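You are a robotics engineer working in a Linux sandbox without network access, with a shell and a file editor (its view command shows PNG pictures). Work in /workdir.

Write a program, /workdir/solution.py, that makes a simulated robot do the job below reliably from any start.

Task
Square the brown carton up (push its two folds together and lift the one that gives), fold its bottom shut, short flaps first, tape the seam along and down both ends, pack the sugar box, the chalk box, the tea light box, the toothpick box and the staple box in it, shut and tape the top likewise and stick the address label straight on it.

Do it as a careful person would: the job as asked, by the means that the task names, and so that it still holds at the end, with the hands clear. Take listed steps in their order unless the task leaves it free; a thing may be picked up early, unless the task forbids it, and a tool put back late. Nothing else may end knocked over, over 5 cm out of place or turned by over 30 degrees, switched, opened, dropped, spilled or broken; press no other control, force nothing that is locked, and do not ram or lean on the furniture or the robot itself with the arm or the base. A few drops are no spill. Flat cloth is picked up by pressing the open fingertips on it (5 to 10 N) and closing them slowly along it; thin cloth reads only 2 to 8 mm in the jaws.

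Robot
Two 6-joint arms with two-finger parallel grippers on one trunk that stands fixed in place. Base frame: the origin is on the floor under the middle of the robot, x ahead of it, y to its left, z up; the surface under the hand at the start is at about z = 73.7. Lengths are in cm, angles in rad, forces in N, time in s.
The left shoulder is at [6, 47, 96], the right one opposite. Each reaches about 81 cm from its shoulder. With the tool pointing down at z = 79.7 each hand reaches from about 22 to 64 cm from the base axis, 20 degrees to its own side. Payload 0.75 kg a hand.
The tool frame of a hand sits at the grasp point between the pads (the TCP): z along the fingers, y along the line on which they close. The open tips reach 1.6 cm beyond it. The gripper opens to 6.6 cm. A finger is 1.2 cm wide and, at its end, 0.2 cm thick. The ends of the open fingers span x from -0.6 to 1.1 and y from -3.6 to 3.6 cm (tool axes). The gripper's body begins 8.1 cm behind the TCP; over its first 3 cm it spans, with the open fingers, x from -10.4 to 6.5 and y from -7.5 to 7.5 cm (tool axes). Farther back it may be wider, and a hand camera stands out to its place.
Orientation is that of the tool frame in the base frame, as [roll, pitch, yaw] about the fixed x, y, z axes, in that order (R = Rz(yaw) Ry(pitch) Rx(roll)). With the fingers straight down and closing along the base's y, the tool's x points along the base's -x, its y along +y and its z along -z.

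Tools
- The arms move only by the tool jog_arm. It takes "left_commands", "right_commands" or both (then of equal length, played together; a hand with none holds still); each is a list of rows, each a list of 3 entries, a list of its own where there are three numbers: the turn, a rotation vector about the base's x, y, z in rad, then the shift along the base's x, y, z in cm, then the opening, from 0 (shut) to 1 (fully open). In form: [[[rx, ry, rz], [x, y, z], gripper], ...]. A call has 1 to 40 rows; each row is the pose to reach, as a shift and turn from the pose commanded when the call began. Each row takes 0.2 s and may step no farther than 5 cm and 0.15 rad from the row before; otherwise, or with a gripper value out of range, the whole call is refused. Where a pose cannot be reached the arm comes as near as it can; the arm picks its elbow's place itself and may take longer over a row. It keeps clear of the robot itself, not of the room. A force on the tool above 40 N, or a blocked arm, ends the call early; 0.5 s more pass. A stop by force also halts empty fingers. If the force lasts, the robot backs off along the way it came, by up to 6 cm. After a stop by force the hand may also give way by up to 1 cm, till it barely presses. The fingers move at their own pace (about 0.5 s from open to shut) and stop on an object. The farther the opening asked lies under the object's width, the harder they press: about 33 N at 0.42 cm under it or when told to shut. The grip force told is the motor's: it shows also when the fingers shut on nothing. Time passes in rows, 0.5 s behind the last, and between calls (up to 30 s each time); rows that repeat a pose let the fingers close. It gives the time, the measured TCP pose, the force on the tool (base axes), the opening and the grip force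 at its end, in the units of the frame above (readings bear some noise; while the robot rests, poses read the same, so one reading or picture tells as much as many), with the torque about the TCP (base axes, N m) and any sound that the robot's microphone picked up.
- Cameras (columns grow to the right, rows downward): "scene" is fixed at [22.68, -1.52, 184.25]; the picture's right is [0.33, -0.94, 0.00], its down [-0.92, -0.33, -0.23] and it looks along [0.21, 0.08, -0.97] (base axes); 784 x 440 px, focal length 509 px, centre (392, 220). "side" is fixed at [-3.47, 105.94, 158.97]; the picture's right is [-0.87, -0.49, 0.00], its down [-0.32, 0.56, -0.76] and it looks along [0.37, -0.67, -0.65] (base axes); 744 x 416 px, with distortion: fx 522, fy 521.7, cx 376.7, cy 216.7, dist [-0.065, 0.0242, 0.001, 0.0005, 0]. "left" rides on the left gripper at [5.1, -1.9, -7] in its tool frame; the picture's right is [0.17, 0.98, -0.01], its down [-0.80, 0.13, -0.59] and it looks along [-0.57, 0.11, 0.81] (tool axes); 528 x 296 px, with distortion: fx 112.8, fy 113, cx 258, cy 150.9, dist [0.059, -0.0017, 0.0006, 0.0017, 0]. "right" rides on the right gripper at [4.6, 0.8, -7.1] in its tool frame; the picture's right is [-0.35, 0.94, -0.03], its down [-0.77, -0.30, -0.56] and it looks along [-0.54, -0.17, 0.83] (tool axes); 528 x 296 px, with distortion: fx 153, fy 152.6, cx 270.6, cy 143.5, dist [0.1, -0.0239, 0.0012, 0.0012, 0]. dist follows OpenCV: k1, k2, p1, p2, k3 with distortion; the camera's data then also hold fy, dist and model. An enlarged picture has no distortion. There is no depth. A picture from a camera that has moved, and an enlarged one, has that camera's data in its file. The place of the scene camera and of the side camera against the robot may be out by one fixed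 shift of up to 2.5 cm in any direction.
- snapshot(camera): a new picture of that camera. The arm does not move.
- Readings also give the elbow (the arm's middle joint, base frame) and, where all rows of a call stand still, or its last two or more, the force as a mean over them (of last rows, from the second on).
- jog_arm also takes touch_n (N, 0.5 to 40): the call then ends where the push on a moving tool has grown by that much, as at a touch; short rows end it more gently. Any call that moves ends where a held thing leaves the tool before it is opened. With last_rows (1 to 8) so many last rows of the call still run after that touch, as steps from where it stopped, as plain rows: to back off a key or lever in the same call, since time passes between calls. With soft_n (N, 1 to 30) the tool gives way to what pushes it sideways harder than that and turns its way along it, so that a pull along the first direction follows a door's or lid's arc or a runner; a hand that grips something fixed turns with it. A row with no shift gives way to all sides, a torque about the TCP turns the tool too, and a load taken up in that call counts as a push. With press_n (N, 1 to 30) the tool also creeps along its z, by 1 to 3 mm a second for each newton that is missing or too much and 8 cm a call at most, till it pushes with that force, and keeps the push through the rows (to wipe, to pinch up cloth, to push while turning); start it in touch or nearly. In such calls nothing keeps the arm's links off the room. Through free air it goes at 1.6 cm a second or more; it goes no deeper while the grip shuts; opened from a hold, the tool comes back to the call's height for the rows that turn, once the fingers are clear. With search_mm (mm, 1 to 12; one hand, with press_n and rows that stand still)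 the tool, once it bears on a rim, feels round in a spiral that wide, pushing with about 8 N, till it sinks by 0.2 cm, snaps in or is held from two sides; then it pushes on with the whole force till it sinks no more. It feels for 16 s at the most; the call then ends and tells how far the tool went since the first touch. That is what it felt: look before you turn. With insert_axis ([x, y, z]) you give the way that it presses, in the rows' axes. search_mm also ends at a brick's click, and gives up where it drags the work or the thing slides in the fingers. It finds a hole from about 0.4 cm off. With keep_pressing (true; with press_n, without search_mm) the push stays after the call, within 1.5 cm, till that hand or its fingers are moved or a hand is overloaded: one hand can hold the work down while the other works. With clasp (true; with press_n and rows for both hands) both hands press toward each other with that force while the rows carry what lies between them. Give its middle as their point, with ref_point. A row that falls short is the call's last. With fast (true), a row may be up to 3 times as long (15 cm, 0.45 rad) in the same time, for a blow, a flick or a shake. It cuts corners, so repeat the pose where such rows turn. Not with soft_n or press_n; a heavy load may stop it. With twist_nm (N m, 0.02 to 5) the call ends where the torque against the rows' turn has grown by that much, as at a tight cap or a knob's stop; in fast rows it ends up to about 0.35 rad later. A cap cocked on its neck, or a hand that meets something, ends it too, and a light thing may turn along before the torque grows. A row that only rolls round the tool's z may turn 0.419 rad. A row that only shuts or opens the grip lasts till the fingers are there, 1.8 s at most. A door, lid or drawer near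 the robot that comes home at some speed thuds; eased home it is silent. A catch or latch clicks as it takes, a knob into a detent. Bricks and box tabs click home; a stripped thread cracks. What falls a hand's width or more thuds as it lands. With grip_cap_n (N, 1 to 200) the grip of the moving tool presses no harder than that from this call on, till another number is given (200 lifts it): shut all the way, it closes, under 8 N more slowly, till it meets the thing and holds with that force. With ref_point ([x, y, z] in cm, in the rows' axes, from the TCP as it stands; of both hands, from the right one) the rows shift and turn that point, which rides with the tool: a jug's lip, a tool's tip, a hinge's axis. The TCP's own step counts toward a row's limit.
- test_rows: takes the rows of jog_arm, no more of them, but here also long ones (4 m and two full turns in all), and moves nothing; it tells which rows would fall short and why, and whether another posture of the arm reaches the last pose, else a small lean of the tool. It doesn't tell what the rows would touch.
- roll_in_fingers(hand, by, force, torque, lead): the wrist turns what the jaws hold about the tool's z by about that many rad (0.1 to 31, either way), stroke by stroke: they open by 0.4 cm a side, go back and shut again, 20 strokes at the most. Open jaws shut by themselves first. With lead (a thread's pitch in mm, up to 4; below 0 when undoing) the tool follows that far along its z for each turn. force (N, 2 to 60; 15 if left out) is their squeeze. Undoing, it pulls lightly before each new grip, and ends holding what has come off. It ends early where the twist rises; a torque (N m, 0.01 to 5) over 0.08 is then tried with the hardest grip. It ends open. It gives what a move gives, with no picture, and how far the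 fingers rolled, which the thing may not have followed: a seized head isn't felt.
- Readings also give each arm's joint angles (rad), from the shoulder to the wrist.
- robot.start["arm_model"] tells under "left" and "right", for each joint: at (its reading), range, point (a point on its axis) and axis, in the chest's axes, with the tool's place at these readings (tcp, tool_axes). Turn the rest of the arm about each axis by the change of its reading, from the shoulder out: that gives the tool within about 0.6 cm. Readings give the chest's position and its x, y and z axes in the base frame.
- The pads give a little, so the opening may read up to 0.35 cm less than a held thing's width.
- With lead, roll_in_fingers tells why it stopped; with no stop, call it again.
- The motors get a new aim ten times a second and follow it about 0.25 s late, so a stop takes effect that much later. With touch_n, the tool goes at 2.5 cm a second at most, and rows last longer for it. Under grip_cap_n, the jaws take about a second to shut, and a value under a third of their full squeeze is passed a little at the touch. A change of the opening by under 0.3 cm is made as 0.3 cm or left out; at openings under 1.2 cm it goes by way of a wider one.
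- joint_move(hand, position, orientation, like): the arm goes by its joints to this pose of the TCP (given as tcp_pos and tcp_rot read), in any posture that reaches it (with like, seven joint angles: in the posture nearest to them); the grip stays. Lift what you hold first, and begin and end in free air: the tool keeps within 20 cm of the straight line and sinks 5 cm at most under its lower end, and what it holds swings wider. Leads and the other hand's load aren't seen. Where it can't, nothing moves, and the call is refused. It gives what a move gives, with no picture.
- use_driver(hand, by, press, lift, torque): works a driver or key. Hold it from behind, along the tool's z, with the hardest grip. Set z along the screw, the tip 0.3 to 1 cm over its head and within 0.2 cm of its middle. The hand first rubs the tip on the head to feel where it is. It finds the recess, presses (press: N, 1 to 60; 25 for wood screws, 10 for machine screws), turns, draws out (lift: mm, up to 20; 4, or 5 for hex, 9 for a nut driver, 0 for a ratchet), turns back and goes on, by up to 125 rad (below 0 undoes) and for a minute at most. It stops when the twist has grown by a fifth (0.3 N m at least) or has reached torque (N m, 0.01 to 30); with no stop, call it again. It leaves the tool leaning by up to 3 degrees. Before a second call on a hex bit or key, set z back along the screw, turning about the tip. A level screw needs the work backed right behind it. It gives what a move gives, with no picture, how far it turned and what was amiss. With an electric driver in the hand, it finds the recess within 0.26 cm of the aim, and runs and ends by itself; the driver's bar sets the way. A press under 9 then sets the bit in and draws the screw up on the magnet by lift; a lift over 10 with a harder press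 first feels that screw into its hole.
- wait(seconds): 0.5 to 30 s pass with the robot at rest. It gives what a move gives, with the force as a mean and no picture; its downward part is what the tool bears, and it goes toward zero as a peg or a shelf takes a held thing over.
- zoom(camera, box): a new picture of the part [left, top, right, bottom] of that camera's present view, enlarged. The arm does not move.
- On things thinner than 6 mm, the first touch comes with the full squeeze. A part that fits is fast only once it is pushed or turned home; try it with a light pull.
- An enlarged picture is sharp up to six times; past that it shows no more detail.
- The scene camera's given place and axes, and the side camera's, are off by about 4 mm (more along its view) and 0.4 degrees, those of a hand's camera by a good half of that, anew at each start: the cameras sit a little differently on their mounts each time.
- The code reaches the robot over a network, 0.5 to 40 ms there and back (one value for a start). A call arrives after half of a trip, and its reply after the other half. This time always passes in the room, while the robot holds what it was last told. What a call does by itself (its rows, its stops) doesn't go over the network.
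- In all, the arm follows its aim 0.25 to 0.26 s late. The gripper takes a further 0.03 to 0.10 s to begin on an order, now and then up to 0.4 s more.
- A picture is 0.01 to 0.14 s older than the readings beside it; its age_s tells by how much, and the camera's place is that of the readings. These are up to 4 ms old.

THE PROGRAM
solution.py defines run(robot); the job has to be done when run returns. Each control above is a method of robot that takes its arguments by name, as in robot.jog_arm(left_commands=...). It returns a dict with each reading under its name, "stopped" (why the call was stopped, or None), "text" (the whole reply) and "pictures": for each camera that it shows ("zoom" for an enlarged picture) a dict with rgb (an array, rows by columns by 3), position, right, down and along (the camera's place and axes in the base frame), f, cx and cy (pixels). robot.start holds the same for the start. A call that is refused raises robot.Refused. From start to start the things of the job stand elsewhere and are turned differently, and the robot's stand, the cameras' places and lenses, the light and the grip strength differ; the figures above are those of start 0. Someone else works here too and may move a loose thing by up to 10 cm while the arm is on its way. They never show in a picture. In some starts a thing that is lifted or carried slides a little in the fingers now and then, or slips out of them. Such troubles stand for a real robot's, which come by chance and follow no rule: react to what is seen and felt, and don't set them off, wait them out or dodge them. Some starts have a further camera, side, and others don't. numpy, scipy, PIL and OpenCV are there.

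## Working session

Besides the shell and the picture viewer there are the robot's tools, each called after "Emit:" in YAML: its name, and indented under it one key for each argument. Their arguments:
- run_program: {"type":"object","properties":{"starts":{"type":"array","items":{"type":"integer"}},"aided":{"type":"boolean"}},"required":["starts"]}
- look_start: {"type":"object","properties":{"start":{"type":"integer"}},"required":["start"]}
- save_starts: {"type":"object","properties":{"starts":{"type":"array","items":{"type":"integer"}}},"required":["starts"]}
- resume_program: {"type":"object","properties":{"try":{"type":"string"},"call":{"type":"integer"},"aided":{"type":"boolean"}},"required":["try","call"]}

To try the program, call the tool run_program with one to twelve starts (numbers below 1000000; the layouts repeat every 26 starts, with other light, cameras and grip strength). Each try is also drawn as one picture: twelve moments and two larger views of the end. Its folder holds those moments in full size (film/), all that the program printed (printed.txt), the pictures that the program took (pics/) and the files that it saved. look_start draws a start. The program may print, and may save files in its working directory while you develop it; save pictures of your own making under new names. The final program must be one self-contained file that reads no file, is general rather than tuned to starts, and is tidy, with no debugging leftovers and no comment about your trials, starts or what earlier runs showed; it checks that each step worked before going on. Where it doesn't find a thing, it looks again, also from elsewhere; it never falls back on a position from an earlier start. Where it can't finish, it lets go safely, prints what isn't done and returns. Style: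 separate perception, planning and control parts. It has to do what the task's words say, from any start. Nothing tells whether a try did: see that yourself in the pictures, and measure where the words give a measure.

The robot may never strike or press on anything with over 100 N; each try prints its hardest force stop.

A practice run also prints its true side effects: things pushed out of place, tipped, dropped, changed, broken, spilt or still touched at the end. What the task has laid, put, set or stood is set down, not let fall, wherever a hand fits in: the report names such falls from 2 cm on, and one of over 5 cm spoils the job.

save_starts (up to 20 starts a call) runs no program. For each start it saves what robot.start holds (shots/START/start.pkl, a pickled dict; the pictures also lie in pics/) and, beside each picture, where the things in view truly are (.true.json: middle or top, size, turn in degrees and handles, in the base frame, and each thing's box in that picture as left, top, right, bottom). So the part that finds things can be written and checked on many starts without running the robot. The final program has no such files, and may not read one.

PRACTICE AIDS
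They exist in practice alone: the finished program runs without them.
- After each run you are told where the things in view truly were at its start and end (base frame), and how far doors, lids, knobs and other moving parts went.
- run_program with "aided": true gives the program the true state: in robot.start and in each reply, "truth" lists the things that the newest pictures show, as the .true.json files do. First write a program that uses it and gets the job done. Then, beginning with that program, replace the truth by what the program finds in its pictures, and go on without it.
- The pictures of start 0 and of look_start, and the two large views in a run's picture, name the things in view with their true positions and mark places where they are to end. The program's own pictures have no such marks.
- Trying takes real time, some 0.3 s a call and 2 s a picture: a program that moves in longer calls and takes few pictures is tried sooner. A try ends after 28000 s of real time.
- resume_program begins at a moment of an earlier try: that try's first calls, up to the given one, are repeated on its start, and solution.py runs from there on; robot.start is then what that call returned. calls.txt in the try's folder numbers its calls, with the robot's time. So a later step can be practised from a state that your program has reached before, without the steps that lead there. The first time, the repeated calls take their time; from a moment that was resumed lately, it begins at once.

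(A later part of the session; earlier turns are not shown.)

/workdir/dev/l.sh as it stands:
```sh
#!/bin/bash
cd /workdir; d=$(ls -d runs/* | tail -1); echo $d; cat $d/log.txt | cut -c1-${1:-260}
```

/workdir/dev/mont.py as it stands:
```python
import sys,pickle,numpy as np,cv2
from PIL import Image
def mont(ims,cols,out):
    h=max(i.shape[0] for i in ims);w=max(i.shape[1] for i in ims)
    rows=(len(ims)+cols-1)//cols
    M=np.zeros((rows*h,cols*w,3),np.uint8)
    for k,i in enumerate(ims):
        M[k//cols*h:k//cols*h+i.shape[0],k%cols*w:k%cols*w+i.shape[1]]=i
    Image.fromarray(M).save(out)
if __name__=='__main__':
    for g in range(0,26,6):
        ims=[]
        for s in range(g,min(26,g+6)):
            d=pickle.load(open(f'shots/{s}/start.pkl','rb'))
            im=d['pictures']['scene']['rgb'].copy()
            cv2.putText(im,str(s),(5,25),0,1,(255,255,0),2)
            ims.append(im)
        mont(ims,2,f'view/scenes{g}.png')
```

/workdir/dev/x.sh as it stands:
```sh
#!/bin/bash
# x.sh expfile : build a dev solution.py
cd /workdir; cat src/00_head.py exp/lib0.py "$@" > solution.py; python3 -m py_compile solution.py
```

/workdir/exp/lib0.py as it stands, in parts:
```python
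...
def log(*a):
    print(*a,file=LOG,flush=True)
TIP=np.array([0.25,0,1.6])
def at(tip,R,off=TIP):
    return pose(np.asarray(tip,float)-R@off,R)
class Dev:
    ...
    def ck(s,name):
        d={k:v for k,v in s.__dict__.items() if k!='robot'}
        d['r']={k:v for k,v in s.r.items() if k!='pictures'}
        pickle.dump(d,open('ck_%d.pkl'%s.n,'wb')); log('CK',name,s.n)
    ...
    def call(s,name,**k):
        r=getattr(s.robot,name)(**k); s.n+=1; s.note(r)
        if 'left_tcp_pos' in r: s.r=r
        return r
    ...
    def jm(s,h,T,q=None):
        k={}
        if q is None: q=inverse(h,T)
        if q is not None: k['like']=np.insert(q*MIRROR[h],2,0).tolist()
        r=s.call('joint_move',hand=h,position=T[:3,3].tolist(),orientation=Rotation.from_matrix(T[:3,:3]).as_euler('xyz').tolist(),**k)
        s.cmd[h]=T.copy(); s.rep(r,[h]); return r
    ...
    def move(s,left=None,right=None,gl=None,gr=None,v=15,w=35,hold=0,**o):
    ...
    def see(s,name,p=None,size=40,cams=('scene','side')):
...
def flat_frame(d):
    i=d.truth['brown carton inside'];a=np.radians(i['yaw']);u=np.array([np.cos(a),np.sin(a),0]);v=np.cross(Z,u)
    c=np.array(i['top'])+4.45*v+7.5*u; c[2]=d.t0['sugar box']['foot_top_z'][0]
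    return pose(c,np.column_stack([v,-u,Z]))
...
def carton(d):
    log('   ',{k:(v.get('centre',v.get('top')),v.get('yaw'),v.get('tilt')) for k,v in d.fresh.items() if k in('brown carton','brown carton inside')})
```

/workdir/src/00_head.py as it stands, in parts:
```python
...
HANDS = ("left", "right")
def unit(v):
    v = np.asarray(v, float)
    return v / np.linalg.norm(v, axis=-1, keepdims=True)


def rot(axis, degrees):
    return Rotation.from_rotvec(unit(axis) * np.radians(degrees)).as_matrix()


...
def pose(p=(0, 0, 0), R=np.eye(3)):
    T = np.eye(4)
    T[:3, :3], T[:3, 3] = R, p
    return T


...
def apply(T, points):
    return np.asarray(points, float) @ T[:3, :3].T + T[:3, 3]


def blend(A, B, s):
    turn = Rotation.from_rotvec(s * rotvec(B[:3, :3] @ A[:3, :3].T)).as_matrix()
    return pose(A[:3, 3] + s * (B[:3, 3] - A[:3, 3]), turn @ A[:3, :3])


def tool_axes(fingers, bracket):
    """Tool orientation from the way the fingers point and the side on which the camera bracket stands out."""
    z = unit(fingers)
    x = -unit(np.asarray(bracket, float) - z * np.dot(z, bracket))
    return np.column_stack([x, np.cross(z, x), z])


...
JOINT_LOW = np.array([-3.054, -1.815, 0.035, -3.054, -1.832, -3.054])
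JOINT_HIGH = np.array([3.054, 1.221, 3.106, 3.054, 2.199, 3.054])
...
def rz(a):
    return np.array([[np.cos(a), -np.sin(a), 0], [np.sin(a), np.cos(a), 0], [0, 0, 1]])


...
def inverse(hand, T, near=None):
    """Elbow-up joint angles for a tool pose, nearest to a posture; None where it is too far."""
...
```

Emit:
resume_program:
  try: "009_start8"
  call: 6
  aided: true

```text
start 8: the program ran to its end; ended at 19 s after 14 calls; force stops 0; side effects: branch carton is still touched; branch carton right is still touched; branch carton back is still touched; branch carton left is still touched; picture: runs/011_start8/film.png
truly, at the start (base frame, cm): brown carton middle [35.6, 12.9, 73.4], turned -95.0 degrees; sugar box middle [36.2, 35.0, 75.0], turned 71.0 degrees; brown carton inside top [31.1, 13.2, 81.0], turned -95.0 degrees; chalk box middle [64.1, 14.6, 74.3], turned -6.0 degrees; tea light box middle [54.4, 24.1, 74.9], turned -22.0 degrees; toothpick box middle [67.4, 27.3, 74.9], turned 80.0 degrees; staple box middle [48.9, 48.4, 74.5], turned 83.0 degrees; address label middle [35.0, -40.8, 80.7], turned -79.0 degrees; brown carton back bottom flap middle [25.5, -1.4, 74.3], turned to 0.0 degrees (shut 90.0, open 0.0); brown carton back wall middle [34.4, -2.1, 74.3], turned to 178.0 degrees (shut 90.0, open 0.0); brown carton front bottom flap middle [26.7, 13.6, 73.4], turned to 0.0 degrees (shut 90.0, open 0.0); brown carton back top flap middle [43.3, -2.8, 74.3], turned to 0.0 degrees (shut 90.0, open 0.0); brown carton left bottom flap middle [27.3, 16.5, 74.0], turned to 0.0 degrees (shut 90.0, open 0.0); brown carton left wall middle [35.8, 15.9, 74.0], turned to 2.0 degrees (shut 90.0, open 0.0); brown carton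 front top flap middle [44.4, 12.2, 73.4], turned to 0.0 degrees (shut 90.0, open 0.0); brown carton left top flap middle [44.3, 15.2, 74.0], turned to 0.0 degrees (shut 90.0, open 0.0)
truly, at the end (base frame, cm): brown carton middle [37.2, 12.8, 73.4], turned -94.0 degrees; sugar box middle [36.3, 35.0, 75.0], turned 71.0 degrees; brown carton inside top [32.7, 13.1, 81.0], turned -94.0 degrees; chalk box middle [64.1, 14.6, 74.3], turned -6.0 degrees; tea light box middle [54.4, 24.1, 74.9], turned -22.0 degrees; toothpick box middle [67.4, 27.3, 74.9], turned 80.0 degrees; staple box middle [48.9, 48.4, 74.5], turned 83.0 degrees; address label middle [35.0, -40.8, 80.7], turned -79.0 degrees; brown carton left wall middle [37.4, 15.8, 74.3], turned to 4.1 degrees (shut 90.0, open 0.0); brown carton right wall middle [35.9, -5.2, 73.9], turned to 4.1 degrees (shut 90.0, open 0.0); brown carton back wall middle [36.1, -2.2, 74.8], turned to 175.9 degrees (shut 90.0, open 0.0); brown carton left top flap middle [45.9, 15.2, 74.3], turned to 0.0 degrees (shut 90.0, open 0.0); brown carton left bottom flap middle [28.9, 16.4, 74.3], turned to 0.0 degrees (shut 90.0, open 0.0); brown carton right bottom flap middle [27.4, -4.6, 73.9], turned to -0.0 degrees (shut 90.0, open 0.0); brown carton back top flap middle [45.0, -2.8, 74.8], turned to 0.0 degrees (shut 90.0, open 0.0); brown carton front top flap middle [46.1, 12.1, 73.4], turned to 0.0 degrees (shut 90.0, open 0.0)
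truly, parts that move: brown carton back bottom flap turns from 90 (shut) to 0 (open) degrees: 0 at the start, 0 to 0 on the way, 0 at the end; brown carton back wall turns from 90 (shut) to 0 (open) degrees: 178 at the start, 175.9 to 178 on the way, 175.9 at the end; brown carton front bottom flap turns from 90 (shut) to 0 (open) degrees: 0 at the start, 0 to 0 on the way, 0 at the end; brown carton back top flap turns from 90 (shut) to 0 (open) degrees: 0 at the start, 0 to 0 on the way, 0 at the end; brown carton left bottom flap turns from 90 (shut) to 0 (open) degrees: 0 at the start, 0 to 0 on the way, 0 at the end; brown carton left wall turns from 90 (shut) to 0 (open) degrees: 2 at the start, 2 to 4.1 on the way, 4.1 at the end; brown carton front top flap turns from 90 (shut) to 0 (open) degrees: 0 at the start, 0 to 0 on the way, 0 at the end; brown carton left top flap turns from 90 (shut) to 0 (open) degrees: 0 at the start, 0 to 0 on the way, 0 at the end
```

```bash
cd /workdir && dev/l.sh 300; dev/v.py c=4 s=0.7 g=0.6 'v*'
```

```text
runs/011_start8
#7 t6 l p [36.86 24.91 74.95] e [-0.48  0.19  0.18] [-0.2  0.2  0.3] F [-3.2, 1.3, 1.4] M [-0.1, 0.07, 0.0] o 0.0 14.9
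#7 t6 r p [ 33.47 -13.96  75.15] e [-0.35 -0.2   0.73] [ 0.6  0.1 -0.5] F [-2.2, -2.7, 2.5] M [0.1, 0.08, 0.0] o 0.0 14.9
#8 t7 l p [36.83 24.65 74.9 ] e [-0.47  0.22  0.14] [-0.1  0.1 -0. ] F [-2.5, 1.1, 2.4] M [-0.05, 0.09, -0.07] o 0.0 14.8
#8 t7 r p [ 33.49 -13.96  75.14] e [-0.31 -0.25  0.65] [ 0.6  0.1 -0.4] F [-0.3, -0.6, 0.6] M [0.1, 0.14, 0.04] o 0.0 14.5
#9 t8 l p [36.8 24.6 74.9] e [-0.49  0.25  0.12] [-0.1  0.2  0.1] F [-2.2, 0.8, 1.6] M [-0.03, 0.09, -0.13] o 0.0 14.5
#9 t8 r p [ 33.49 -13.96  75.14] e [-0.28 -0.29  0.57] [ 0.6  0.1 -0.5] F [-1.0, -1.9, 0.9] M [0.08, 0.14, 0.02] o 0.0 14.3
#10 t8 l p [36.8 24.6 74.9] e [-0.5   0.29  0.09] [-0.1  0.2  0.1] F [-2.5, 2.3, 2.3] M [-0.01, 0.09, -0.09] o 0.0 14.9
#10 t8 r p [ 33.4  -13.91  75.15] e [-0.33 -0.28  0.51] [ 0.5  0.1 -0.5] F [-0.1, -0.2, -0.2] M [0.06, 0.12, 0.03] o 0.0 14.4
#11 t9 l p [36.84 24.49 74.94] e [-0.46  0.23  0.1 ] [-0.1  0.1  0.2] F [-3.2, 0.8, 1.0] M [-0.09, 0.07, -0.09] o 0.0 14.3
#11 t9 r p [ 33.37 -13.96  75.12] e [-0.4  -0.33  0.41] [ 0.4  0.2 -0.4] F [-0.1, -0.8, 0.4] M [0.04, 0.05, -0.01] o 0.0 14.5
#12 t10 l p [36.73 24.1  74.97] e [-0.5   0.35  0.13] [ 0.   0.1 -0. ] F [-2.9, 1.8, 1.8] M [-0.03, 0.08, -0.11] o 0.0 14.5
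#12 t10 r p [ 33.56 -13.52  75.33] e [-0.32 -0.49  0.52] [ 0.5  0.1 -0.5] F [-2.6, -1.7, 0.6] M [0.04, 0.09, 0.05] o 0.0 15.1
#13 t11 l p [36.8  23.88 74.92] e [-0.45  0.33  0.11] [-0.1  0.1 -0. ] F [-3.6, 1.4, 2.6] M [-0.04, 0.08, -0.11] o 0.0 13.9
#13 t11 r p [ 33.58 -13.24  75.39] e [-0.26 -0.46  0.66] [ 0.6  0.1 -0.5] F [-2.3, -1.6, 2.0] M [0.04, 0.1, 0.07] o 0.0 14.9
  see near lw=2.0 rw=2.0
CK near 14
#15 t13 l p [37.22 23.74 74.89] e [-0.03  0.19  0.08] [ 0.2 -0.1  0.9] F [-3.1, 8.8, 7.9] M [0.05, 0.15, -0.13] o 0.0 13.9
#15 t13 r p [ 33.96 -13.    75.16] e [ 0.12 -0.22  0.43] [ 0.1 -0.1 -0.6] F [-4.4, -10.9, 7.6] M [-0.05, 0.13, 0.23] o 0.0 14.7
  see push lw=2.0 rw=2.0
    {'brown carton': ([35.9, 12.9, 73.4], -95.0, 0), 'brown carton inside': ([31.5, 13.3, 81.0], -95.0, None)}
CK p 16
#17 t16 l p [38.02 23.57 74.9 ] e [ 0.8  -0.17  0.01] [ 0.5 -0.2  2. ] F [-3.7, 17.9, 12.5] M [0.11, 0.1, -0.18] o 0.0 14.2
#17 t16 r p [ 34.77 -13.13  75.46] e [ 0.81 -0.13 -1.7 ] [-2.   0.9 -1.5] F [-4.2, -18.4, -1.4] M [-0.23, -0.12, -0.04] o 0.0 14.7
  see push lw=2.9 rw=2.9
    {'brown carton': ([36.7, 12.7, 73.4], -95.0, 0), 'brown carton inside': ([32.3, 13.1, 81.0], -95.0, None)}
CK p 18
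#19 t19 l p [38.32 23.61 74.88] e [ 0.3   0.04 -0.02] [ 0.3 -0.2  0.7] F [-6.4, 24.1, 12.4] M [0.14, 0.19, -0.14] o 0.0 14.2
#19 t19 r p [ 35.6  -13.1   75.77] e [0.83 0.03 0.31] [ 0.2 -0.5 -0.6] F [-5.7, -27.2, 3.9] M [-0.33, 0.01, 0.14] o 0.0 14.5
  see push lw=4.1 rw=4.1
    {'brown carton': ([37.2, 12.8, 73.4], -94.0, 0), 'brown carton inside': ([32.7, 13.1, 81.0], -94.0, None)}
CK p 20
/workdir/runs/011_start8 4
```

```bash
cd /workdir && cat > exp/e8.py <<'E'
def run(robot):
    d=Dev(robot,'/workdir/runs/011_start8/ck_20.pkl')
    F=d.v['F']
    for f,z in ((22,2.0),(22,1.5),(15,1.5)):
        d.move(d.cmd['left'],pose(Z*z)@d.cmd['right'],hold=3,v=2,press_n=f,clasp=True)
        d.see('push',apply(F,[0,0,5]),45,('scene',)); carton(d)
        d.ck('p')
    th0=d.truth['brown carton left wall']['now']
    if th0<8: return
    c=np.array(d.truth['brown carton right wall']['pivot']); log(c)
    C=d.cmd['right']
    for th in (30,45,60,75,90,105):
        Rm=rot(F[:3,0],-(th-th0))
        tip=apply(C,TIP); tip=c+Rm@(tip-c)*0.93
        d.move(right=at(tip,rot(F[:3,0],th*0.3)@C[:3,:3]),v=4)
        d.see('th%d'%th,apply(F,[0,0,5]),45,('scene',)); carton(d)
        d.ck('th')
E
dev/x.sh exp/e8.py
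```

```text
(no output)
```

Emit:
resume_program:
  try: "011_start8"
  call: 20
  aided: true

```text
start 8: the program ran to its end; ended at 35 s after 18 calls; force stops 0; side effects: branch carton right is still touched; branch carton left is still touched; picture: runs/012_start8/film.png
truly, at the start (base frame, cm): brown carton middle [35.6, 12.9, 73.4], turned -95.0 degrees; sugar box middle [36.2, 35.0, 75.0], turned 71.0 degrees; brown carton inside top [31.1, 13.2, 81.0], turned -95.0 degrees; chalk box middle [64.1, 14.6, 74.3], turned -6.0 degrees; tea light box middle [54.4, 24.1, 74.9], turned -22.0 degrees; toothpick box middle [67.4, 27.3, 74.9], turned 80.0 degrees; staple box middle [48.9, 48.4, 74.5], turned 83.0 degrees; address label middle [35.0, -40.8, 80.7], turned -79.0 degrees; brown carton back bottom flap middle [25.5, -1.4, 74.3], turned to 0.0 degrees (shut 90.0, open 0.0); brown carton back wall middle [34.4, -2.1, 74.3], turned to 178.0 degrees (shut 90.0, open 0.0); brown carton front bottom flap middle [26.7, 13.6, 73.4], turned to 0.0 degrees (shut 90.0, open 0.0); brown carton back top flap middle [43.3, -2.8, 74.3], turned to 0.0 degrees (shut 90.0, open 0.0); brown carton left bottom flap middle [27.3, 16.5, 74.0], turned to 0.0 degrees (shut 90.0, open 0.0); brown carton left wall middle [35.8, 15.9, 74.0], turned to 2.0 degrees (shut 90.0, open 0.0); brown carton front top flap middle [44.4, 12.2, 73.4], turned to 0.0 degrees (shut 90.0, open 0.0); brown carton left top flap middle [44.3, 15.2, 74.0], turned to 0.0 degrees (shut 90.0, open 0.0)
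truly, at the end (base frame, cm): brown carton middle [37.5, 4.7, 73.4], turned -93.0 degrees; sugar box middle [36.3, 35.0, 75.0], turned 71.0 degrees; brown carton inside top [33.0, 4.9, 81.1], turned -93.0 degrees; chalk box middle [64.1, 14.6, 74.3], turned -6.0 degrees; tea light box middle [54.4, 24.1, 74.9], turned -22.0 degrees; toothpick box middle [67.4, 27.3, 74.9], turned 80.0 degrees; staple box middle [48.9, 48.4, 74.5], turned 83.0 degrees; address label middle [35.0, -40.8, 80.7], turned -79.0 degrees; brown carton back wall middle [37.7, 8.2, 88.4], turned to 76.2 degrees (shut 90.0, open 0.0); brown carton left wall middle [38.2, 17.1, 80.9], turned to 103.8 degrees (shut 90.0, open 0.0); brown carton back bottom flap middle [28.8, 8.7, 88.4], turned to 0.0 degrees (shut 90.0, open 0.0); brown carton back top flap middle [46.5, 7.7, 88.4], turned to 0.0 degrees (shut 90.0, open 0.0); brown carton left bottom flap middle [29.7, 17.6, 80.9], turned to -0.0 degrees (shut 90.0, open 0.0); brown carton left top flap middle [46.6, 16.7, 80.9], turned to -0.0 degrees (shut 90.0, open 0.0); brown carton right wall middle [37.0, -4.2, 80.9], turned to 103.8 degrees (shut 90.0, open 0.0); brown carton right bottom flap middle [28.5, -3.7, 80.9], turned to 0.0 degrees (shut 90.0, open 0.0)
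truly, parts that move: brown carton back bottom flap turns from 90 (shut) to 0 (open) degrees: 0 at the start, 0 to 0 on the way, 0 at the end; brown carton back wall turns from 90 (shut) to 0 (open) degrees: 178 at the start, 57.7 to 178 on the way, 76.2 at the end; brown carton front bottom flap turns from 90 (shut) to 0 (open) degrees: 0 at the start, 0 to 0 on the way, 0 at the end; brown carton back top flap turns from 90 (shut) to 0 (open) degrees: 0 at the start, 0 to 0 on the way, 0 at the end; brown carton left bottom flap turns from 90 (shut) to 0 (open) degrees: 0 at the start, 0 to 0 on the way, -0 at the end; brown carton left wall turns from 90 (shut) to 0 (open) degrees: 2 at the start, 2 to 122.3 on the way, 103.8 at the end; brown carton front top flap turns from 90 (shut) to 0 (open) degrees: 0 at the start, 0 to 0 on the way, 0 at the end; brown carton left top flap turns from 90 (shut) to 0 (open) degrees: 0 at the start, 0 to 0 on the way, -0 at the end
```

```bash
cd /workdir && dev/l.sh 300; dev/v.py c=4 s=0.7 g=0.6 'v*'
```

```text
runs/012_start8
#21 t21 l p [38.75 23.53 74.89] e [ 0.43 -0.08  0.01] [ 0.2 -0.   0.8] F [-6.8, 27.5, 12.3] M [0.19, 0.16, -0.15] o 0.0 13.8
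#21 t21 r p [ 35.83 -13.11  76.45] e [ 0.23 -0.01 -1.32] [-1.2  1.  -0.3] F [-4.8, -27.1, -0.7] M [-0.3, -0.09, 0.05] o 0.0 14.4
  see push lw=6.8 rw=6.8
    {'brown carton': ([37.5, 12.7, 73.4], -95.0, 0), 'brown carton inside': ([33.1, 13.1, 81.0], -95.0, None)}
CK p 22
#23 t23 l p [38.86 23.58 74.85] e [ 0.11  0.05 -0.04] [-0.  -0.1  0.2] F [-7.5, 30.0, 13.5] M [0.16, 0.2, -0.16] o 0.0 13.9
#23 t23 r p [ 36.07 -12.86  78.04] e [0.24 0.25 0.09] [ 0.2 -0.  -0.3] F [-4.7, -28.6, 0.8] M [-0.29, 0.0, 0.09] o 0.0 15.1
  see push lw=12.9 rw=12.9
    {'brown carton': ([37.7, 12.7, 73.4], -94.0, 0), 'brown carton inside': ([33.2, 13.0, 81.0], -94.0, None)}
CK p 24
#25 t25 l p [38.88 23.49 74.86] e [ 0.02 -0.09  0.01] [-0.2 -0.1 -0.1] F [-0.7, 20.9, 6.5] M [0.13, 0.05, -0.21] o 0.0 14.7
#25 t25 r p [ 36.03 -12.26  80.46] e [-0.04  0.6   0.92] [ 1.3 -0.5 -0.2] F [-1.5, -17.4, 0.1] M [-0.11, -0.07, 0.01] o 0.0 14.1
  see push lw=22.7 rw=22.7
    {'brown carton': ([37.7, 12.6, 73.4], -95.0, 0), 'brown carton inside': ([33.2, 12.9, 81.0], -95.0, None)}
CK p 26
[36.8  2.1 73.5]
#27 t26 r p [ 37.78 -10.72  83.02] e [1.64 0.04 1.52] [ 1.1 -2.3 -1.1] F [-1.9, -25.1, 14.7] M [-0.2, 0.16, 0.37] o 0.0 14.1
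  see th30 lw=34.8 rw=34.8
    {'brown carton': ([38.2, 12.8, 73.4], -91.0, 0), 'brown carton inside': ([33.8, 12.9, 81.0], -91.0, None)}
CK th 28
#29 t28 r p [37.77 -7.96 86.13] e [1.45 0.76 1.87] [ 2.  -2.1 -2.1] F [1.4, -12.6, 10.6] M [-0.01, -0.02, -0.07] o 0.0 14.8
  see th45 lw=51.9 rw=51.9
    {'brown carton': ([38.2, 12.7, 73.4], -91.0, 0), 'brown carton inside': ([33.8, 12.7, 81.1], -91.0, None)}
CK th 30
#31 t30 r p [36.54 -3.79 89.01] e [-0.02  2.22  2.64] [ 2.8 -2.5  0.3] F [-1.5, -11.1, 12.7] M [-0.04, 0.0, -0.02] o 0.0 14.7
  see th60 lw=79.1 rw=79.0
    {'brown carton': ([36.9, 10.6, 73.5], -91.0, 1), 'brown carton inside': ([32.4, 10.6, 81.2], -91.0, None)}
CK th 32
#33 t31 r p [36.49 -1.23 88.77] e [-0.35  1.59  1.1 ] [ 1.  -2.   0.7] F [-3.5, -16.0, 2.2] M [-0.06, 0.06, 0.15] o 0.0 14.7
  see th75 lw=122.0 rw=122.0
    {'brown carton': ([36.4, 2.5, 75.0], -92.0, 1), 'brown carton inside': ([32.0, 2.5, 82.7], -92.0, None)}
CK th 34
#35 t33 r p [35.22  3.46 89.55] e [-1.92  2.84  1.49] [ 1.6 -2.1  2.4] F [-3.8, -3.8, 2.7] M [-0.05, -0.01, 0.03] o 0.0 14.6
  see th90 lw=94.2 rw=94.2
    {'brown carton': ([37.0, 4.7, 73.4], -92.0, 0), 'brown carton inside': ([32.6, 4.8, 81.0], -92.0, None)}
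CK th 36
#37 t35 r p [35.89  6.71 89.11] e [-1.55  2.63  1.59] [ 1.7 -1.9  1.4] F [-4.8, -7.5, 6.6] M [-0.59, 0.11, -0.06] o 0.0 14.3
  see th105 lw=103.8 rw=103.8
    {'brown carton': ([37.5, 4.7, 73.4], -93.0, 0), 'brown carton inside': ([33.0, 4.9, 81.1], -93.0, None)}
CK th 38
/workdir/runs/012_start8 9
```

View /workdir/view/a.png

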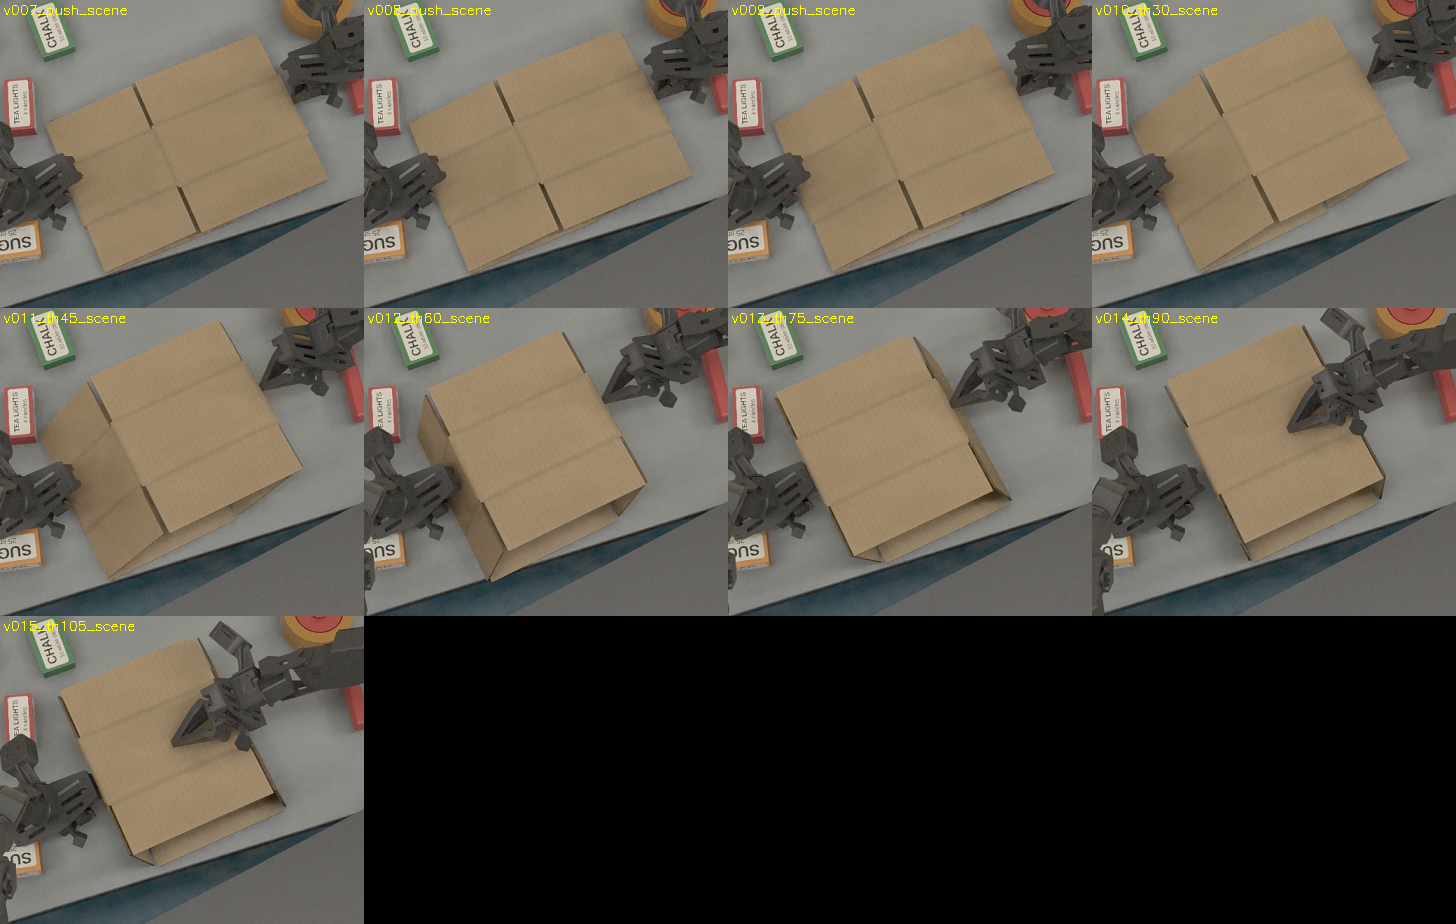

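```bash
cd /workdir
cat > exp/e9.py <<'E'
def run(robot):
    d=Dev(robot,'/workdir/runs/012_start8/ck_36.pkl')
    F=d.v['F']
    d.move(pose([0,3,20])@d.cmd['left'],pose([0,-4,6])@d.cmd['right'])
    d.see('free',apply(F,[0,0,5]),45,('scene',)); carton(d)
    d.call('wait',seconds=15)
    d.see('free',apply(F,[0,0,5]),45,('side',)); carton(d)
    c=np.array(d.truth['brown carton back wall']['centre']); a=np.radians(d.truth['brown carton inside']['yaw']+90)
    B=pose(c,rz(a))
    RL=rot(X,-30)@tool_axes(-Z,X); RR=tool_axes([0.3,1,-0.35],X)
    d.move(B@at([0,9.5,3],RL),B@at([-11,-3,4],RR))
    d.move(left=B@at([0,9.5,-1.5],RL),v=4)
    d.ck('held')
    def tip(th,r=6): 
        t=np.radians(th); return B@at([-5.05-r*np.cos(t)-0.7*np.sin(t),-7,-0.2-r*np.sin(t)+0.7*np.cos(t)],RR)
    def look(n):
        d.see(n,apply(B,[-8,0,-5]),30,('side',))
    for th in (20,45,70,95,120):
        d.move(right=[tip(t) for t in np.linspace(-10,th,6)],v=6); look('in%d'%th)
        d.move(right=[tip(t) for t in np.linspace(th,-10,6)],v=8); look('out%d'%th)
    d.move(right=[tip(t) for t in np.linspace(-10,th,6)],v=6); look('in')
    d.call('wait',seconds=20)
    d.move(right=[tip(t) for t in np.linspace(th,-10,6)],v=8); look('out')
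    d.call('wait',seconds=15); look('later')
    d.ck('end')
E
dev/x.sh exp/e9.py
```

```text
(no output)
```

Emit:
resume_program:
  try: "012_start8"
  call: 36
  aided: true

```text
start 8: the program ran to its end; ended at 124 s after 33 calls; force stops 0; side effects: none; picture: runs/013_start8/film.png
truly, at the start (base frame, cm): brown carton middle [35.6, 12.9, 73.4], turned -95.0 degrees; sugar box middle [36.2, 35.0, 75.0], turned 71.0 degrees; brown carton inside top [31.1, 13.2, 81.0], turned -95.0 degrees; chalk box middle [64.1, 14.6, 74.3], turned -6.0 degrees; tea light box middle [54.4, 24.1, 74.9], turned -22.0 degrees; toothpick box middle [67.4, 27.3, 74.9], turned 80.0 degrees; staple box middle [48.9, 48.4, 74.5], turned 83.0 degrees; address label middle [35.0, -40.8, 80.7], turned -79.0 degrees; brown carton back bottom flap middle [25.5, -1.4, 74.3], turned to 0.0 degrees (shut 90.0, open 0.0); brown carton back wall middle [34.4, -2.1, 74.3], turned to 178.0 degrees (shut 90.0, open 0.0); brown carton front bottom flap middle [26.7, 13.6, 73.4], turned to 0.0 degrees (shut 90.0, open 0.0); brown carton back top flap middle [43.3, -2.8, 74.3], turned to 0.0 degrees (shut 90.0, open 0.0); brown carton left bottom flap middle [27.3, 16.5, 74.0], turned to 0.0 degrees (shut 90.0, open 0.0); brown carton left wall middle [35.8, 15.9, 74.0], turned to 2.0 degrees (shut 90.0, open 0.0); brown carton front top flap middle [44.4, 12.2, 73.4], turned to 0.0 degrees (shut 90.0, open 0.0); brown carton left top flap middle [44.3, 15.2, 74.0], turned to 0.0 degrees (shut 90.0, open 0.0)
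truly, at the end (base frame, cm): brown carton middle [46.5, 11.1, 73.4], turned -97.0 degrees; sugar box middle [36.3, 35.0, 75.0], turned 71.0 degrees; brown carton inside top [42.1, 11.7, 81.0], turned -97.0 degrees; chalk box middle [64.1, 14.6, 74.3], turned -7.0 degrees; tea light box middle [54.6, 24.9, 74.9], turned -16.0 degrees; toothpick box middle [67.4, 27.3, 74.9], turned 80.0 degrees; staple box middle [48.9, 48.4, 74.5], turned 83.0 degrees; address label middle [35.0, -40.8, 80.7], turned -79.0 degrees; brown carton back bottom flap middle [36.2, 0.3, 82.6], turned to 1.6 degrees (shut 90.0, open 0.0); brown carton back wall middle [45.0, -0.8, 82.7], turned to 143.5 degrees (shut 90.0, open 0.0); brown carton right bottom flap middle [36.0, -4.3, 77.9], turned to 0.0 degrees (shut 90.0, open 0.0); brown carton left bottom flap middle [38.7, 16.8, 78.2], turned to -0.0 degrees (shut 90.0, open 0.0); brown carton right wall middle [44.5, -5.4, 77.9], turned to 36.5 degrees (shut 90.0, open 0.0); brown carton front bottom flap middle [37.7, 12.2, 73.4], turned to 1.2 degrees (shut 90.0, open 0.0); brown carton left wall middle [47.1, 15.7, 78.2], turned to 36.5 degrees (shut 90.0, open 0.0); brown carton back top flap middle [53.8, -1.9, 82.7], turned to 0.0 degrees (shut 90.0, open 0.0)
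truly, parts that move: brown carton back bottom flap turns from 90 (shut) to 0 (open) degrees: 0 at the start, 0 to 1.8 on the way, 1.6 at the end; brown carton back wall turns from 90 (shut) to 0 (open) degrees: 178 at the start, 57.7 to 178 on the way, 143.5 at the end; brown carton front bottom flap turns from 90 (shut) to 0 (open) degrees: 0 at the start, 0 to 1.3 on the way, 1.2 at the end; brown carton back top flap turns from 90 (shut) to 0 (open) degrees: 0 at the start, 0 to 0 on the way, 0 at the end; brown carton left bottom flap turns from 90 (shut) to 0 (open) degrees: 0 at the start, 0 to 0 on the way, -0 at the end; brown carton left wall turns from 90 (shut) to 0 (open) degrees: 2 at the start, 2 to 122.3 on the way, 36.5 at the end; brown carton front top flap turns from 90 (shut) to 0 (open) degrees: 0 at the start, 0 to 0 on the way, 0 at the end; brown carton left top flap turns from 90 (shut) to 0 (open) degrees: 0 at the start, 0 to 0 on the way, -0 at the end
```

```bash
cd /workdir && dev/l.sh 130; dev/v.py c=5 s=0.55 g=0.6 'v*'
```

```text
runs/013_start8
#37 t35 l p [36.64 22.81 93.86] e [-2.24 -3.68 -1.  ] [-0.5  1.8 -4.4] F [-0.4, -0.8, -2.6] M [-0.02, -0.08, 0.07] o 0.0 14.7
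#37 t35 r p [35.4  -0.06 94.39] e [-1.74  3.32  0.33] [ 1.3 -1.7  2.5] F [4.0, 4.4, -1.4] M [-0.04, -0.01, -0.13] o 0.0 14.6
  see free lw=60.9 rw=60.9
    {'brown carton': ([37.0, 4.7, 73.4], -92.0, 0), 'brown carton inside': ([32.6, 4.8, 81.0], -92.0, None)}
  see free lw=60.9 rw=60.9
    {'brown carton': ([37.0, 4.7, 73.4], -92.0, 0), 'brown carton inside': ([32.6, 4.8, 81.0], -92.0, None)}
#41 t53 l p [34.9   4.49 91.15] e [-2.51 -3.2  -0.04] [-0.5  0.8 -4.3] F [-3.5, 3.6, 0.7] M [0.02, 0.09, -0.05] o 0.0 15.0
#41 t53 r p [23.79 -3.43 92.64] e [-1.66  3.29  1.31] [ 0.4 -2.7  2.4] F [1.5, 2.5, -1.3] M [-0.08, -0.01, 0.0] o 0.0 14.6
#42 t55 l p [35.32  4.03 87.1 ] e [-2.09 -3.66  0.41] [-1.1  0.2 -4.2] F [0.4, -0.7, 2.0] M [0.04, 0.03, -0.11] o 0.0 14.1
CK held 42
#43 t57 r p [23.42 -7.58 87.46] e [-1.97  3.14  1.72] [ 1.1 -2.9  2.3] F [-0.5, -0.2, 2.2] M [-0.11, 0.01, 0.0] o 0.0 14.3
  see in20 lw=52.7 rw=52.7
#45 t59 r p [23.54 -7.54 89.9 ] e [-1.94  3.19  1.04] [ 0.6 -2.7  2.2] F [0.8, 1.0, -4.9] M [0.14, -0.02, -0.03] o 0.0 14.5
  see out20 lw=52.7 rw=52.7
#47 t61 r p [24.55 -7.66 85.15] e [-1.98  3.1   1.77] [ 1.  -2.6  2.2] F [-2.0, -1.9, 3.4] M [-0.1, 0.06, -0.04] o 0.0 15.2
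  see in45 bb=1.5 fb=1.3 lw=44.3 rw=44.3
#49 t62 r p [23.58 -7.44 90.27] e [-1.9   3.29  1.41] [ 0.8 -2.8  2.3] F [0.5, 2.4, -4.2] M [0.11, -0.03, 0.01] o 0.0 14.8
  see out45 bb=1.6 fb=1.3 lw=44.2 rw=44.2
#51 t65 r p [26.44 -7.82 83.33] e [-2.11  3.01  1.6 ] [ 1.  -2.7  2.2] F [-2.3, -2.1, 3.9] M [-0.2, 0.08, -0.07] o 0.0 14.4
  see in70 bb=1.7 fb=1.3 lw=35.4 rw=35.4
#53 t68 r p [23.62 -7.46 89.99] e [-1.86  3.27  1.13] [ 0.7 -2.8  2.3] F [1.3, 2.0, -5.7] M [0.13, -0.01, -0.06] o 0.0 14.8
  see out70 bb=1.6 fb=1.3 lw=36.5 rw=36.5
#55 t71 r p [28.89 -7.83 82.93] e [-2.2   3.09  1.84] [ 1.3 -2.9  2.2] F [-1.9, -2.1, 2.7] M [0.15, 0.01, -0.06] o 0.0 14.6
  see in95 bb=1.8 fb=1.3 lw=33.4 rw=33.4
#57 t74 r p [23.52 -7.46 90.09] e [-1.96  3.27  1.23] [ 0.8 -2.8  2.3] F [0.9, 3.2, -4.3] M [0.13, -0.03, -0.02] o 0.0 14.8
  see out95 bb=1.6 fb=1.3 lw=36.5 rw=36.5
#59 t78 r p [31.48 -7.91 83.22] e [-2.17  3.1   1.64] [ 1.3 -2.8  2.3] F [-2.8, -3.1, 2.9] M [0.12, -0.06, -0.06] o 0.0 14.6
  see in120 bb=1.8 fb=1.2 lw=34.2 rw=34.2
#61 t81 r p [23.79 -7.5  90.05] e [-1.69  3.23  1.19] [ 0.7 -2.9  2. ] F [1.2, 2.2, -4.6] M [0.11, -0.05, -0.04] o 0.0 14.6
  see out120 bb=1.6 fb=1.2 lw=36.5 rw=36.5
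#63 t84 r p [31.52 -7.91 83.23] e [-2.13  3.1   1.65] [ 1.3 -2.9  2.3] F [-3.2, -3.5, 2.9] M [0.14, -0.02, -0.01] o 0.0 14.9
  see in bb=1.8 fb=1.2 lw=36.0 rw=36.0
#66 t108 r p [23.77 -7.46 89.92] e [-1.71  3.27  1.06] [ 0.6 -2.7  1.9] F [1.2, 1.6, -4.5] M [0.09, -0.01, -0.03] o 0.0 14.8
  see out bb=1.6 fb=1.2 lw=36.5 rw=36.5
  see later bb=1.6 fb=1.2 lw=36.5 rw=36.5
CK end 69
/workdir/runs/013_start8 15
```

View /workdir/view/a.png

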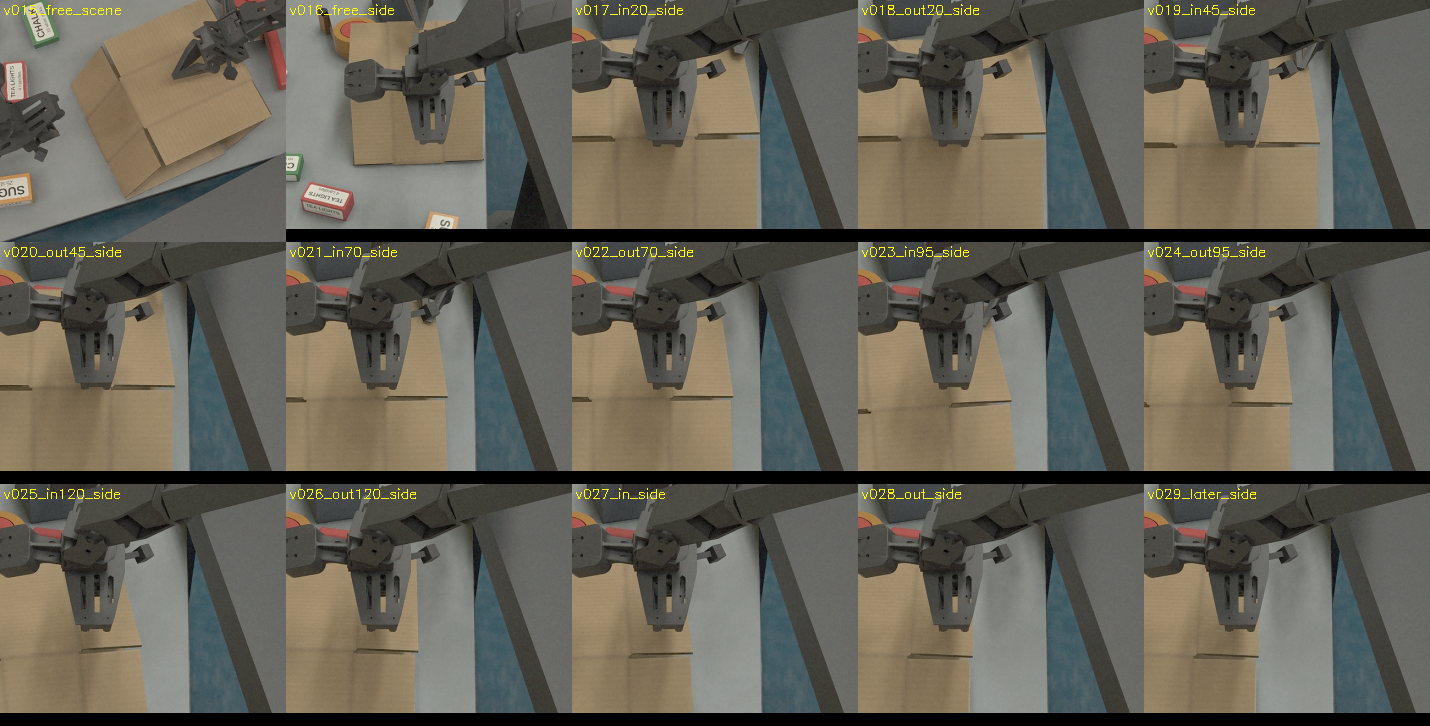

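```bash
cd /workdir
cat > exp/e10.py <<'E'
def run(robot):
    d=Dev(robot)
    rng=np.random.default_rng(1); data=[]
    for h in HANDS:
        s=1 if h=='left' else -1
        d.jm(h,pose([40,s*22,98],tool_axes([0.2,-s*0.3,-1],[1,-s*0.6,0])))
    for i in range(24):
        tg={}
        for h in HANDS:
            s=1 if h=='left' else -1
            while True:
                p=[rng.uniform(32,55),s*rng.uniform(13,38),rng.uniform(90,104)]
                z=unit([rng.uniform(-0.2,0.8),-s*rng.uniform(-0.1,1.2),-rng.uniform(0.4,1)])
                T=pose(p,tool_axes(z,[1,-s*0.6,0.7])@rz(rng.uniform(-1,1)))
                q=inverse(h,T)
                if q is not None and np.all(q>JOINT_LOW+0.3) and np.all(q<JOINT_HIGH-0.2) and q[4]>0.5 and abs(q[3])<1.3 and q[2]>0.6: break
            tg[h]=T
        prev={h:blend(d.cmd[h],tg[h],0.8) for h in HANDS}
        d.move(**tg,v=20,w=40,hold=2)
        data.append(dict(cmd=dict(d.cmd),prev=prev,r={k:v for k,v in d.r.items() if k not in('pictures','truth')}))
        if i%2==0: d.see('c',None,0,('left','right'))
    pickle.dump(data,open('data.pkl','wb'))
    for h in HANDS:
        s=1 if h=='left' else -1
        d.jm(h,pose([8,s*80,108],tool_axes(-Z,s*Y)))
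    d.see('clear',None,0)
    F=flat_frame(d)
    for y in (40,22,5,-12,-28,-45): d.see('z',apply(F,[5 if y>10 else 0,y,0]),40 if y>10 else 32,('scene',))
E
dev/x.sh exp/e10.py
```

```text
(no output)
```

Emit:
run_program:
  starts: [8,3]
  aided: true

```text
start 8: the program ran to its end; ended at 72 s after 60 calls; force stops 0; side effects: none; picture: runs/014_start8/film.png
truly, at the start (base frame, cm): brown carton middle [35.6, 12.9, 73.4], turned -95.0 degrees; sugar box middle [36.2, 35.0, 75.0], turned 71.0 degrees; brown carton inside top [31.1, 13.2, 81.0], turned -95.0 degrees; chalk box middle [64.1, 14.6, 74.3], turned -6.0 degrees; tea light box middle [54.4, 24.1, 74.9], turned -22.0 degrees; toothpick box middle [67.4, 27.3, 74.9], turned 80.0 degrees; staple box middle [48.9, 48.4, 74.5], turned 83.0 degrees; address label middle [35.0, -40.8, 80.7], turned -79.0 degrees; brown carton back bottom flap middle [25.5, -1.4, 74.3], turned to 0.0 degrees (shut 90.0, open 0.0); brown carton back wall middle [34.4, -2.1, 74.3], turned to 178.0 degrees (shut 90.0, open 0.0); brown carton front bottom flap middle [26.7, 13.6, 73.4], turned to 0.0 degrees (shut 90.0, open 0.0); brown carton back top flap middle [43.3, -2.8, 74.3], turned to 0.0 degrees (shut 90.0, open 0.0); brown carton left bottom flap middle [27.3, 16.5, 74.0], turned to 0.0 degrees (shut 90.0, open 0.0); brown carton left wall middle [35.8, 15.9, 74.0], turned to 2.0 degrees (shut 90.0, open 0.0); brown carton front top flap middle [44.4, 12.2, 73.4], turned to 0.0 degrees (shut 90.0, open 0.0); brown carton left top flap middle [44.3, 15.2, 74.0], turned to 0.0 degrees (shut 90.0, open 0.0)
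truly, at the end (base frame, cm): brown carton middle [35.6, 12.9, 73.4], turned -95.0 degrees; sugar box middle [36.2, 35.0, 75.0], turned 71.0 degrees; brown carton inside top [31.1, 13.2, 81.0], turned -95.0 degrees; chalk box middle [64.1, 14.6, 74.3], turned -6.0 degrees; tea light box middle [54.4, 24.1, 74.9], turned -22.0 degrees; toothpick box middle [67.4, 27.3, 74.9], turned 80.0 degrees; staple box middle [48.9, 48.4, 74.5], turned 83.0 degrees; address label middle [35.0, -40.8, 80.7], turned -79.0 degrees
truly, parts that move: brown carton back bottom flap turns from 90 (shut) to 0 (open) degrees: 0 at the start, 0 to 0 on the way, 0 at the end; brown carton back wall turns from 90 (shut) to 0 (open) degrees: 178 at the start, 178 to 178 on the way, 178 at the end; brown carton front bottom flap turns from 90 (shut) to 0 (open) degrees: 0 at the start, 0 to 0 on the way, 0 at the end; brown carton back top flap turns from 90 (shut) to 0 (open) degrees: 0 at the start, 0 to 0 on the way, 0 at the end; brown carton left bottom flap turns from 90 (shut) to 0 (open) degrees: 0 at the start, 0 to 0 on the way, 0 at the end; brown carton left wall turns from 90 (shut) to 0 (open) degrees: 2 at the start, 2 to 2 on the way, 2 at the end; brown carton front top flap turns from 90 (shut) to 0 (open) degrees: 0 at the start, 0 to 0 on the way, 0 at the end; brown carton left top flap turns from 90 (shut) to 0 (open) degrees: 0 at the start, 0 to 0 on the way, 0 at the end

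start 3: the program ran to its end; ended at 73 s after 60 calls; force stops 0; side effects: none; picture: runs/014_start3/film.png
truly, at the start (base frame, cm): brown carton middle [39.0, 9.3, 74.0], turned -56.0 degrees; sugar box middle [34.4, 45.6, 75.7], turned -15.0 degrees; brown carton inside top [35.3, 6.8, 81.7], turned -56.0 degrees; chalk box middle [34.4, 27.1, 75.0], turned -79.0 degrees; tea light box middle [50.9, 36.8, 75.6], turned -113.0 degrees; toothpick box middle [47.9, 48.5, 75.6], turned -28.0 degrees; staple box middle [62.4, 36.9, 75.2], turned -117.0 degrees; address label middle [58.9, -36.9, 81.4], turned -78.0 degrees; brown carton front bottom flap middle [31.6, 4.4, 74.0], turned to 0.0 degrees (shut 90.0, open 0.0); brown carton back bottom flap middle [40.0, -8.1, 75.0], turned to 0.0 degrees (shut 90.0, open 0.0); brown carton left bottom flap middle [30.3, 7.1, 74.7], turned to 0.0 degrees (shut 90.0, open 0.0); brown carton back wall middle [47.4, -3.1, 75.0], turned to 178.0 degrees (shut 90.0, open 0.0); brown carton left wall middle [37.3, 11.8, 74.7], turned to 2.0 degrees (shut 90.0, open 0.0); brown carton front top flap middle [46.4, 14.3, 74.0], turned to 0.0 degrees (shut 90.0, open 0.0); brown carton back top flap middle [54.7, 1.9, 75.0], turned to 0.0 degrees (shut 90.0, open 0.0); brown carton left top flap middle [44.3, 16.6, 74.7], turned to 0.0 degrees (shut 90.0, open 0.0)
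truly, at the end (base frame, cm): sugar box middle [34.4, 45.6, 75.7], turned -15.0 degrees; brown carton inside top [35.3, 6.8, 81.7], turned -56.0 degrees; chalk box middle [34.4, 27.1, 75.0], turned -79.0 degrees; tea light box middle [50.9, 36.8, 75.6], turned -113.0 degrees; toothpick box middle [47.9, 48.5, 75.6], turned -28.0 degrees; staple box middle [62.4, 36.9, 75.2], turned -117.0 degrees; address label middle [58.9, -36.9, 81.4], turned -78.0 degrees
truly, parts that move: brown carton front bottom flap turns from 90 (shut) to 0 (open) degrees: 0 at the start, 0 to 0 on the way, 0 at the end; brown carton back bottom flap turns from 90 (shut) to 0 (open) degrees: 0 at the start, 0 to 0 on the way, 0 at the end; brown carton left bottom flap turns from 90 (shut) to 0 (open) degrees: 0 at the start, 0 to 0 on the way, 0 at the end; brown carton back wall turns from 90 (shut) to 0 (open) degrees: 178 at the start, 178 to 178 on the way, 178 at the end; brown carton left wall turns from 90 (shut) to 0 (open) degrees: 2 at the start, 2 to 2 on the way, 2 at the end; brown carton front top flap turns from 90 (shut) to 0 (open) degrees: 0 at the start, 0 to 0 on the way, 0 at the end; brown carton back top flap turns from 90 (shut) to 0 (open) degrees: 0 at the start, 0 to 0 on the way, 0 at the end; brown carton left top flap turns from 90 (shut) to 0 (open) degrees: 0 at the start, 0 to 0 on the way, 0 at the end
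```

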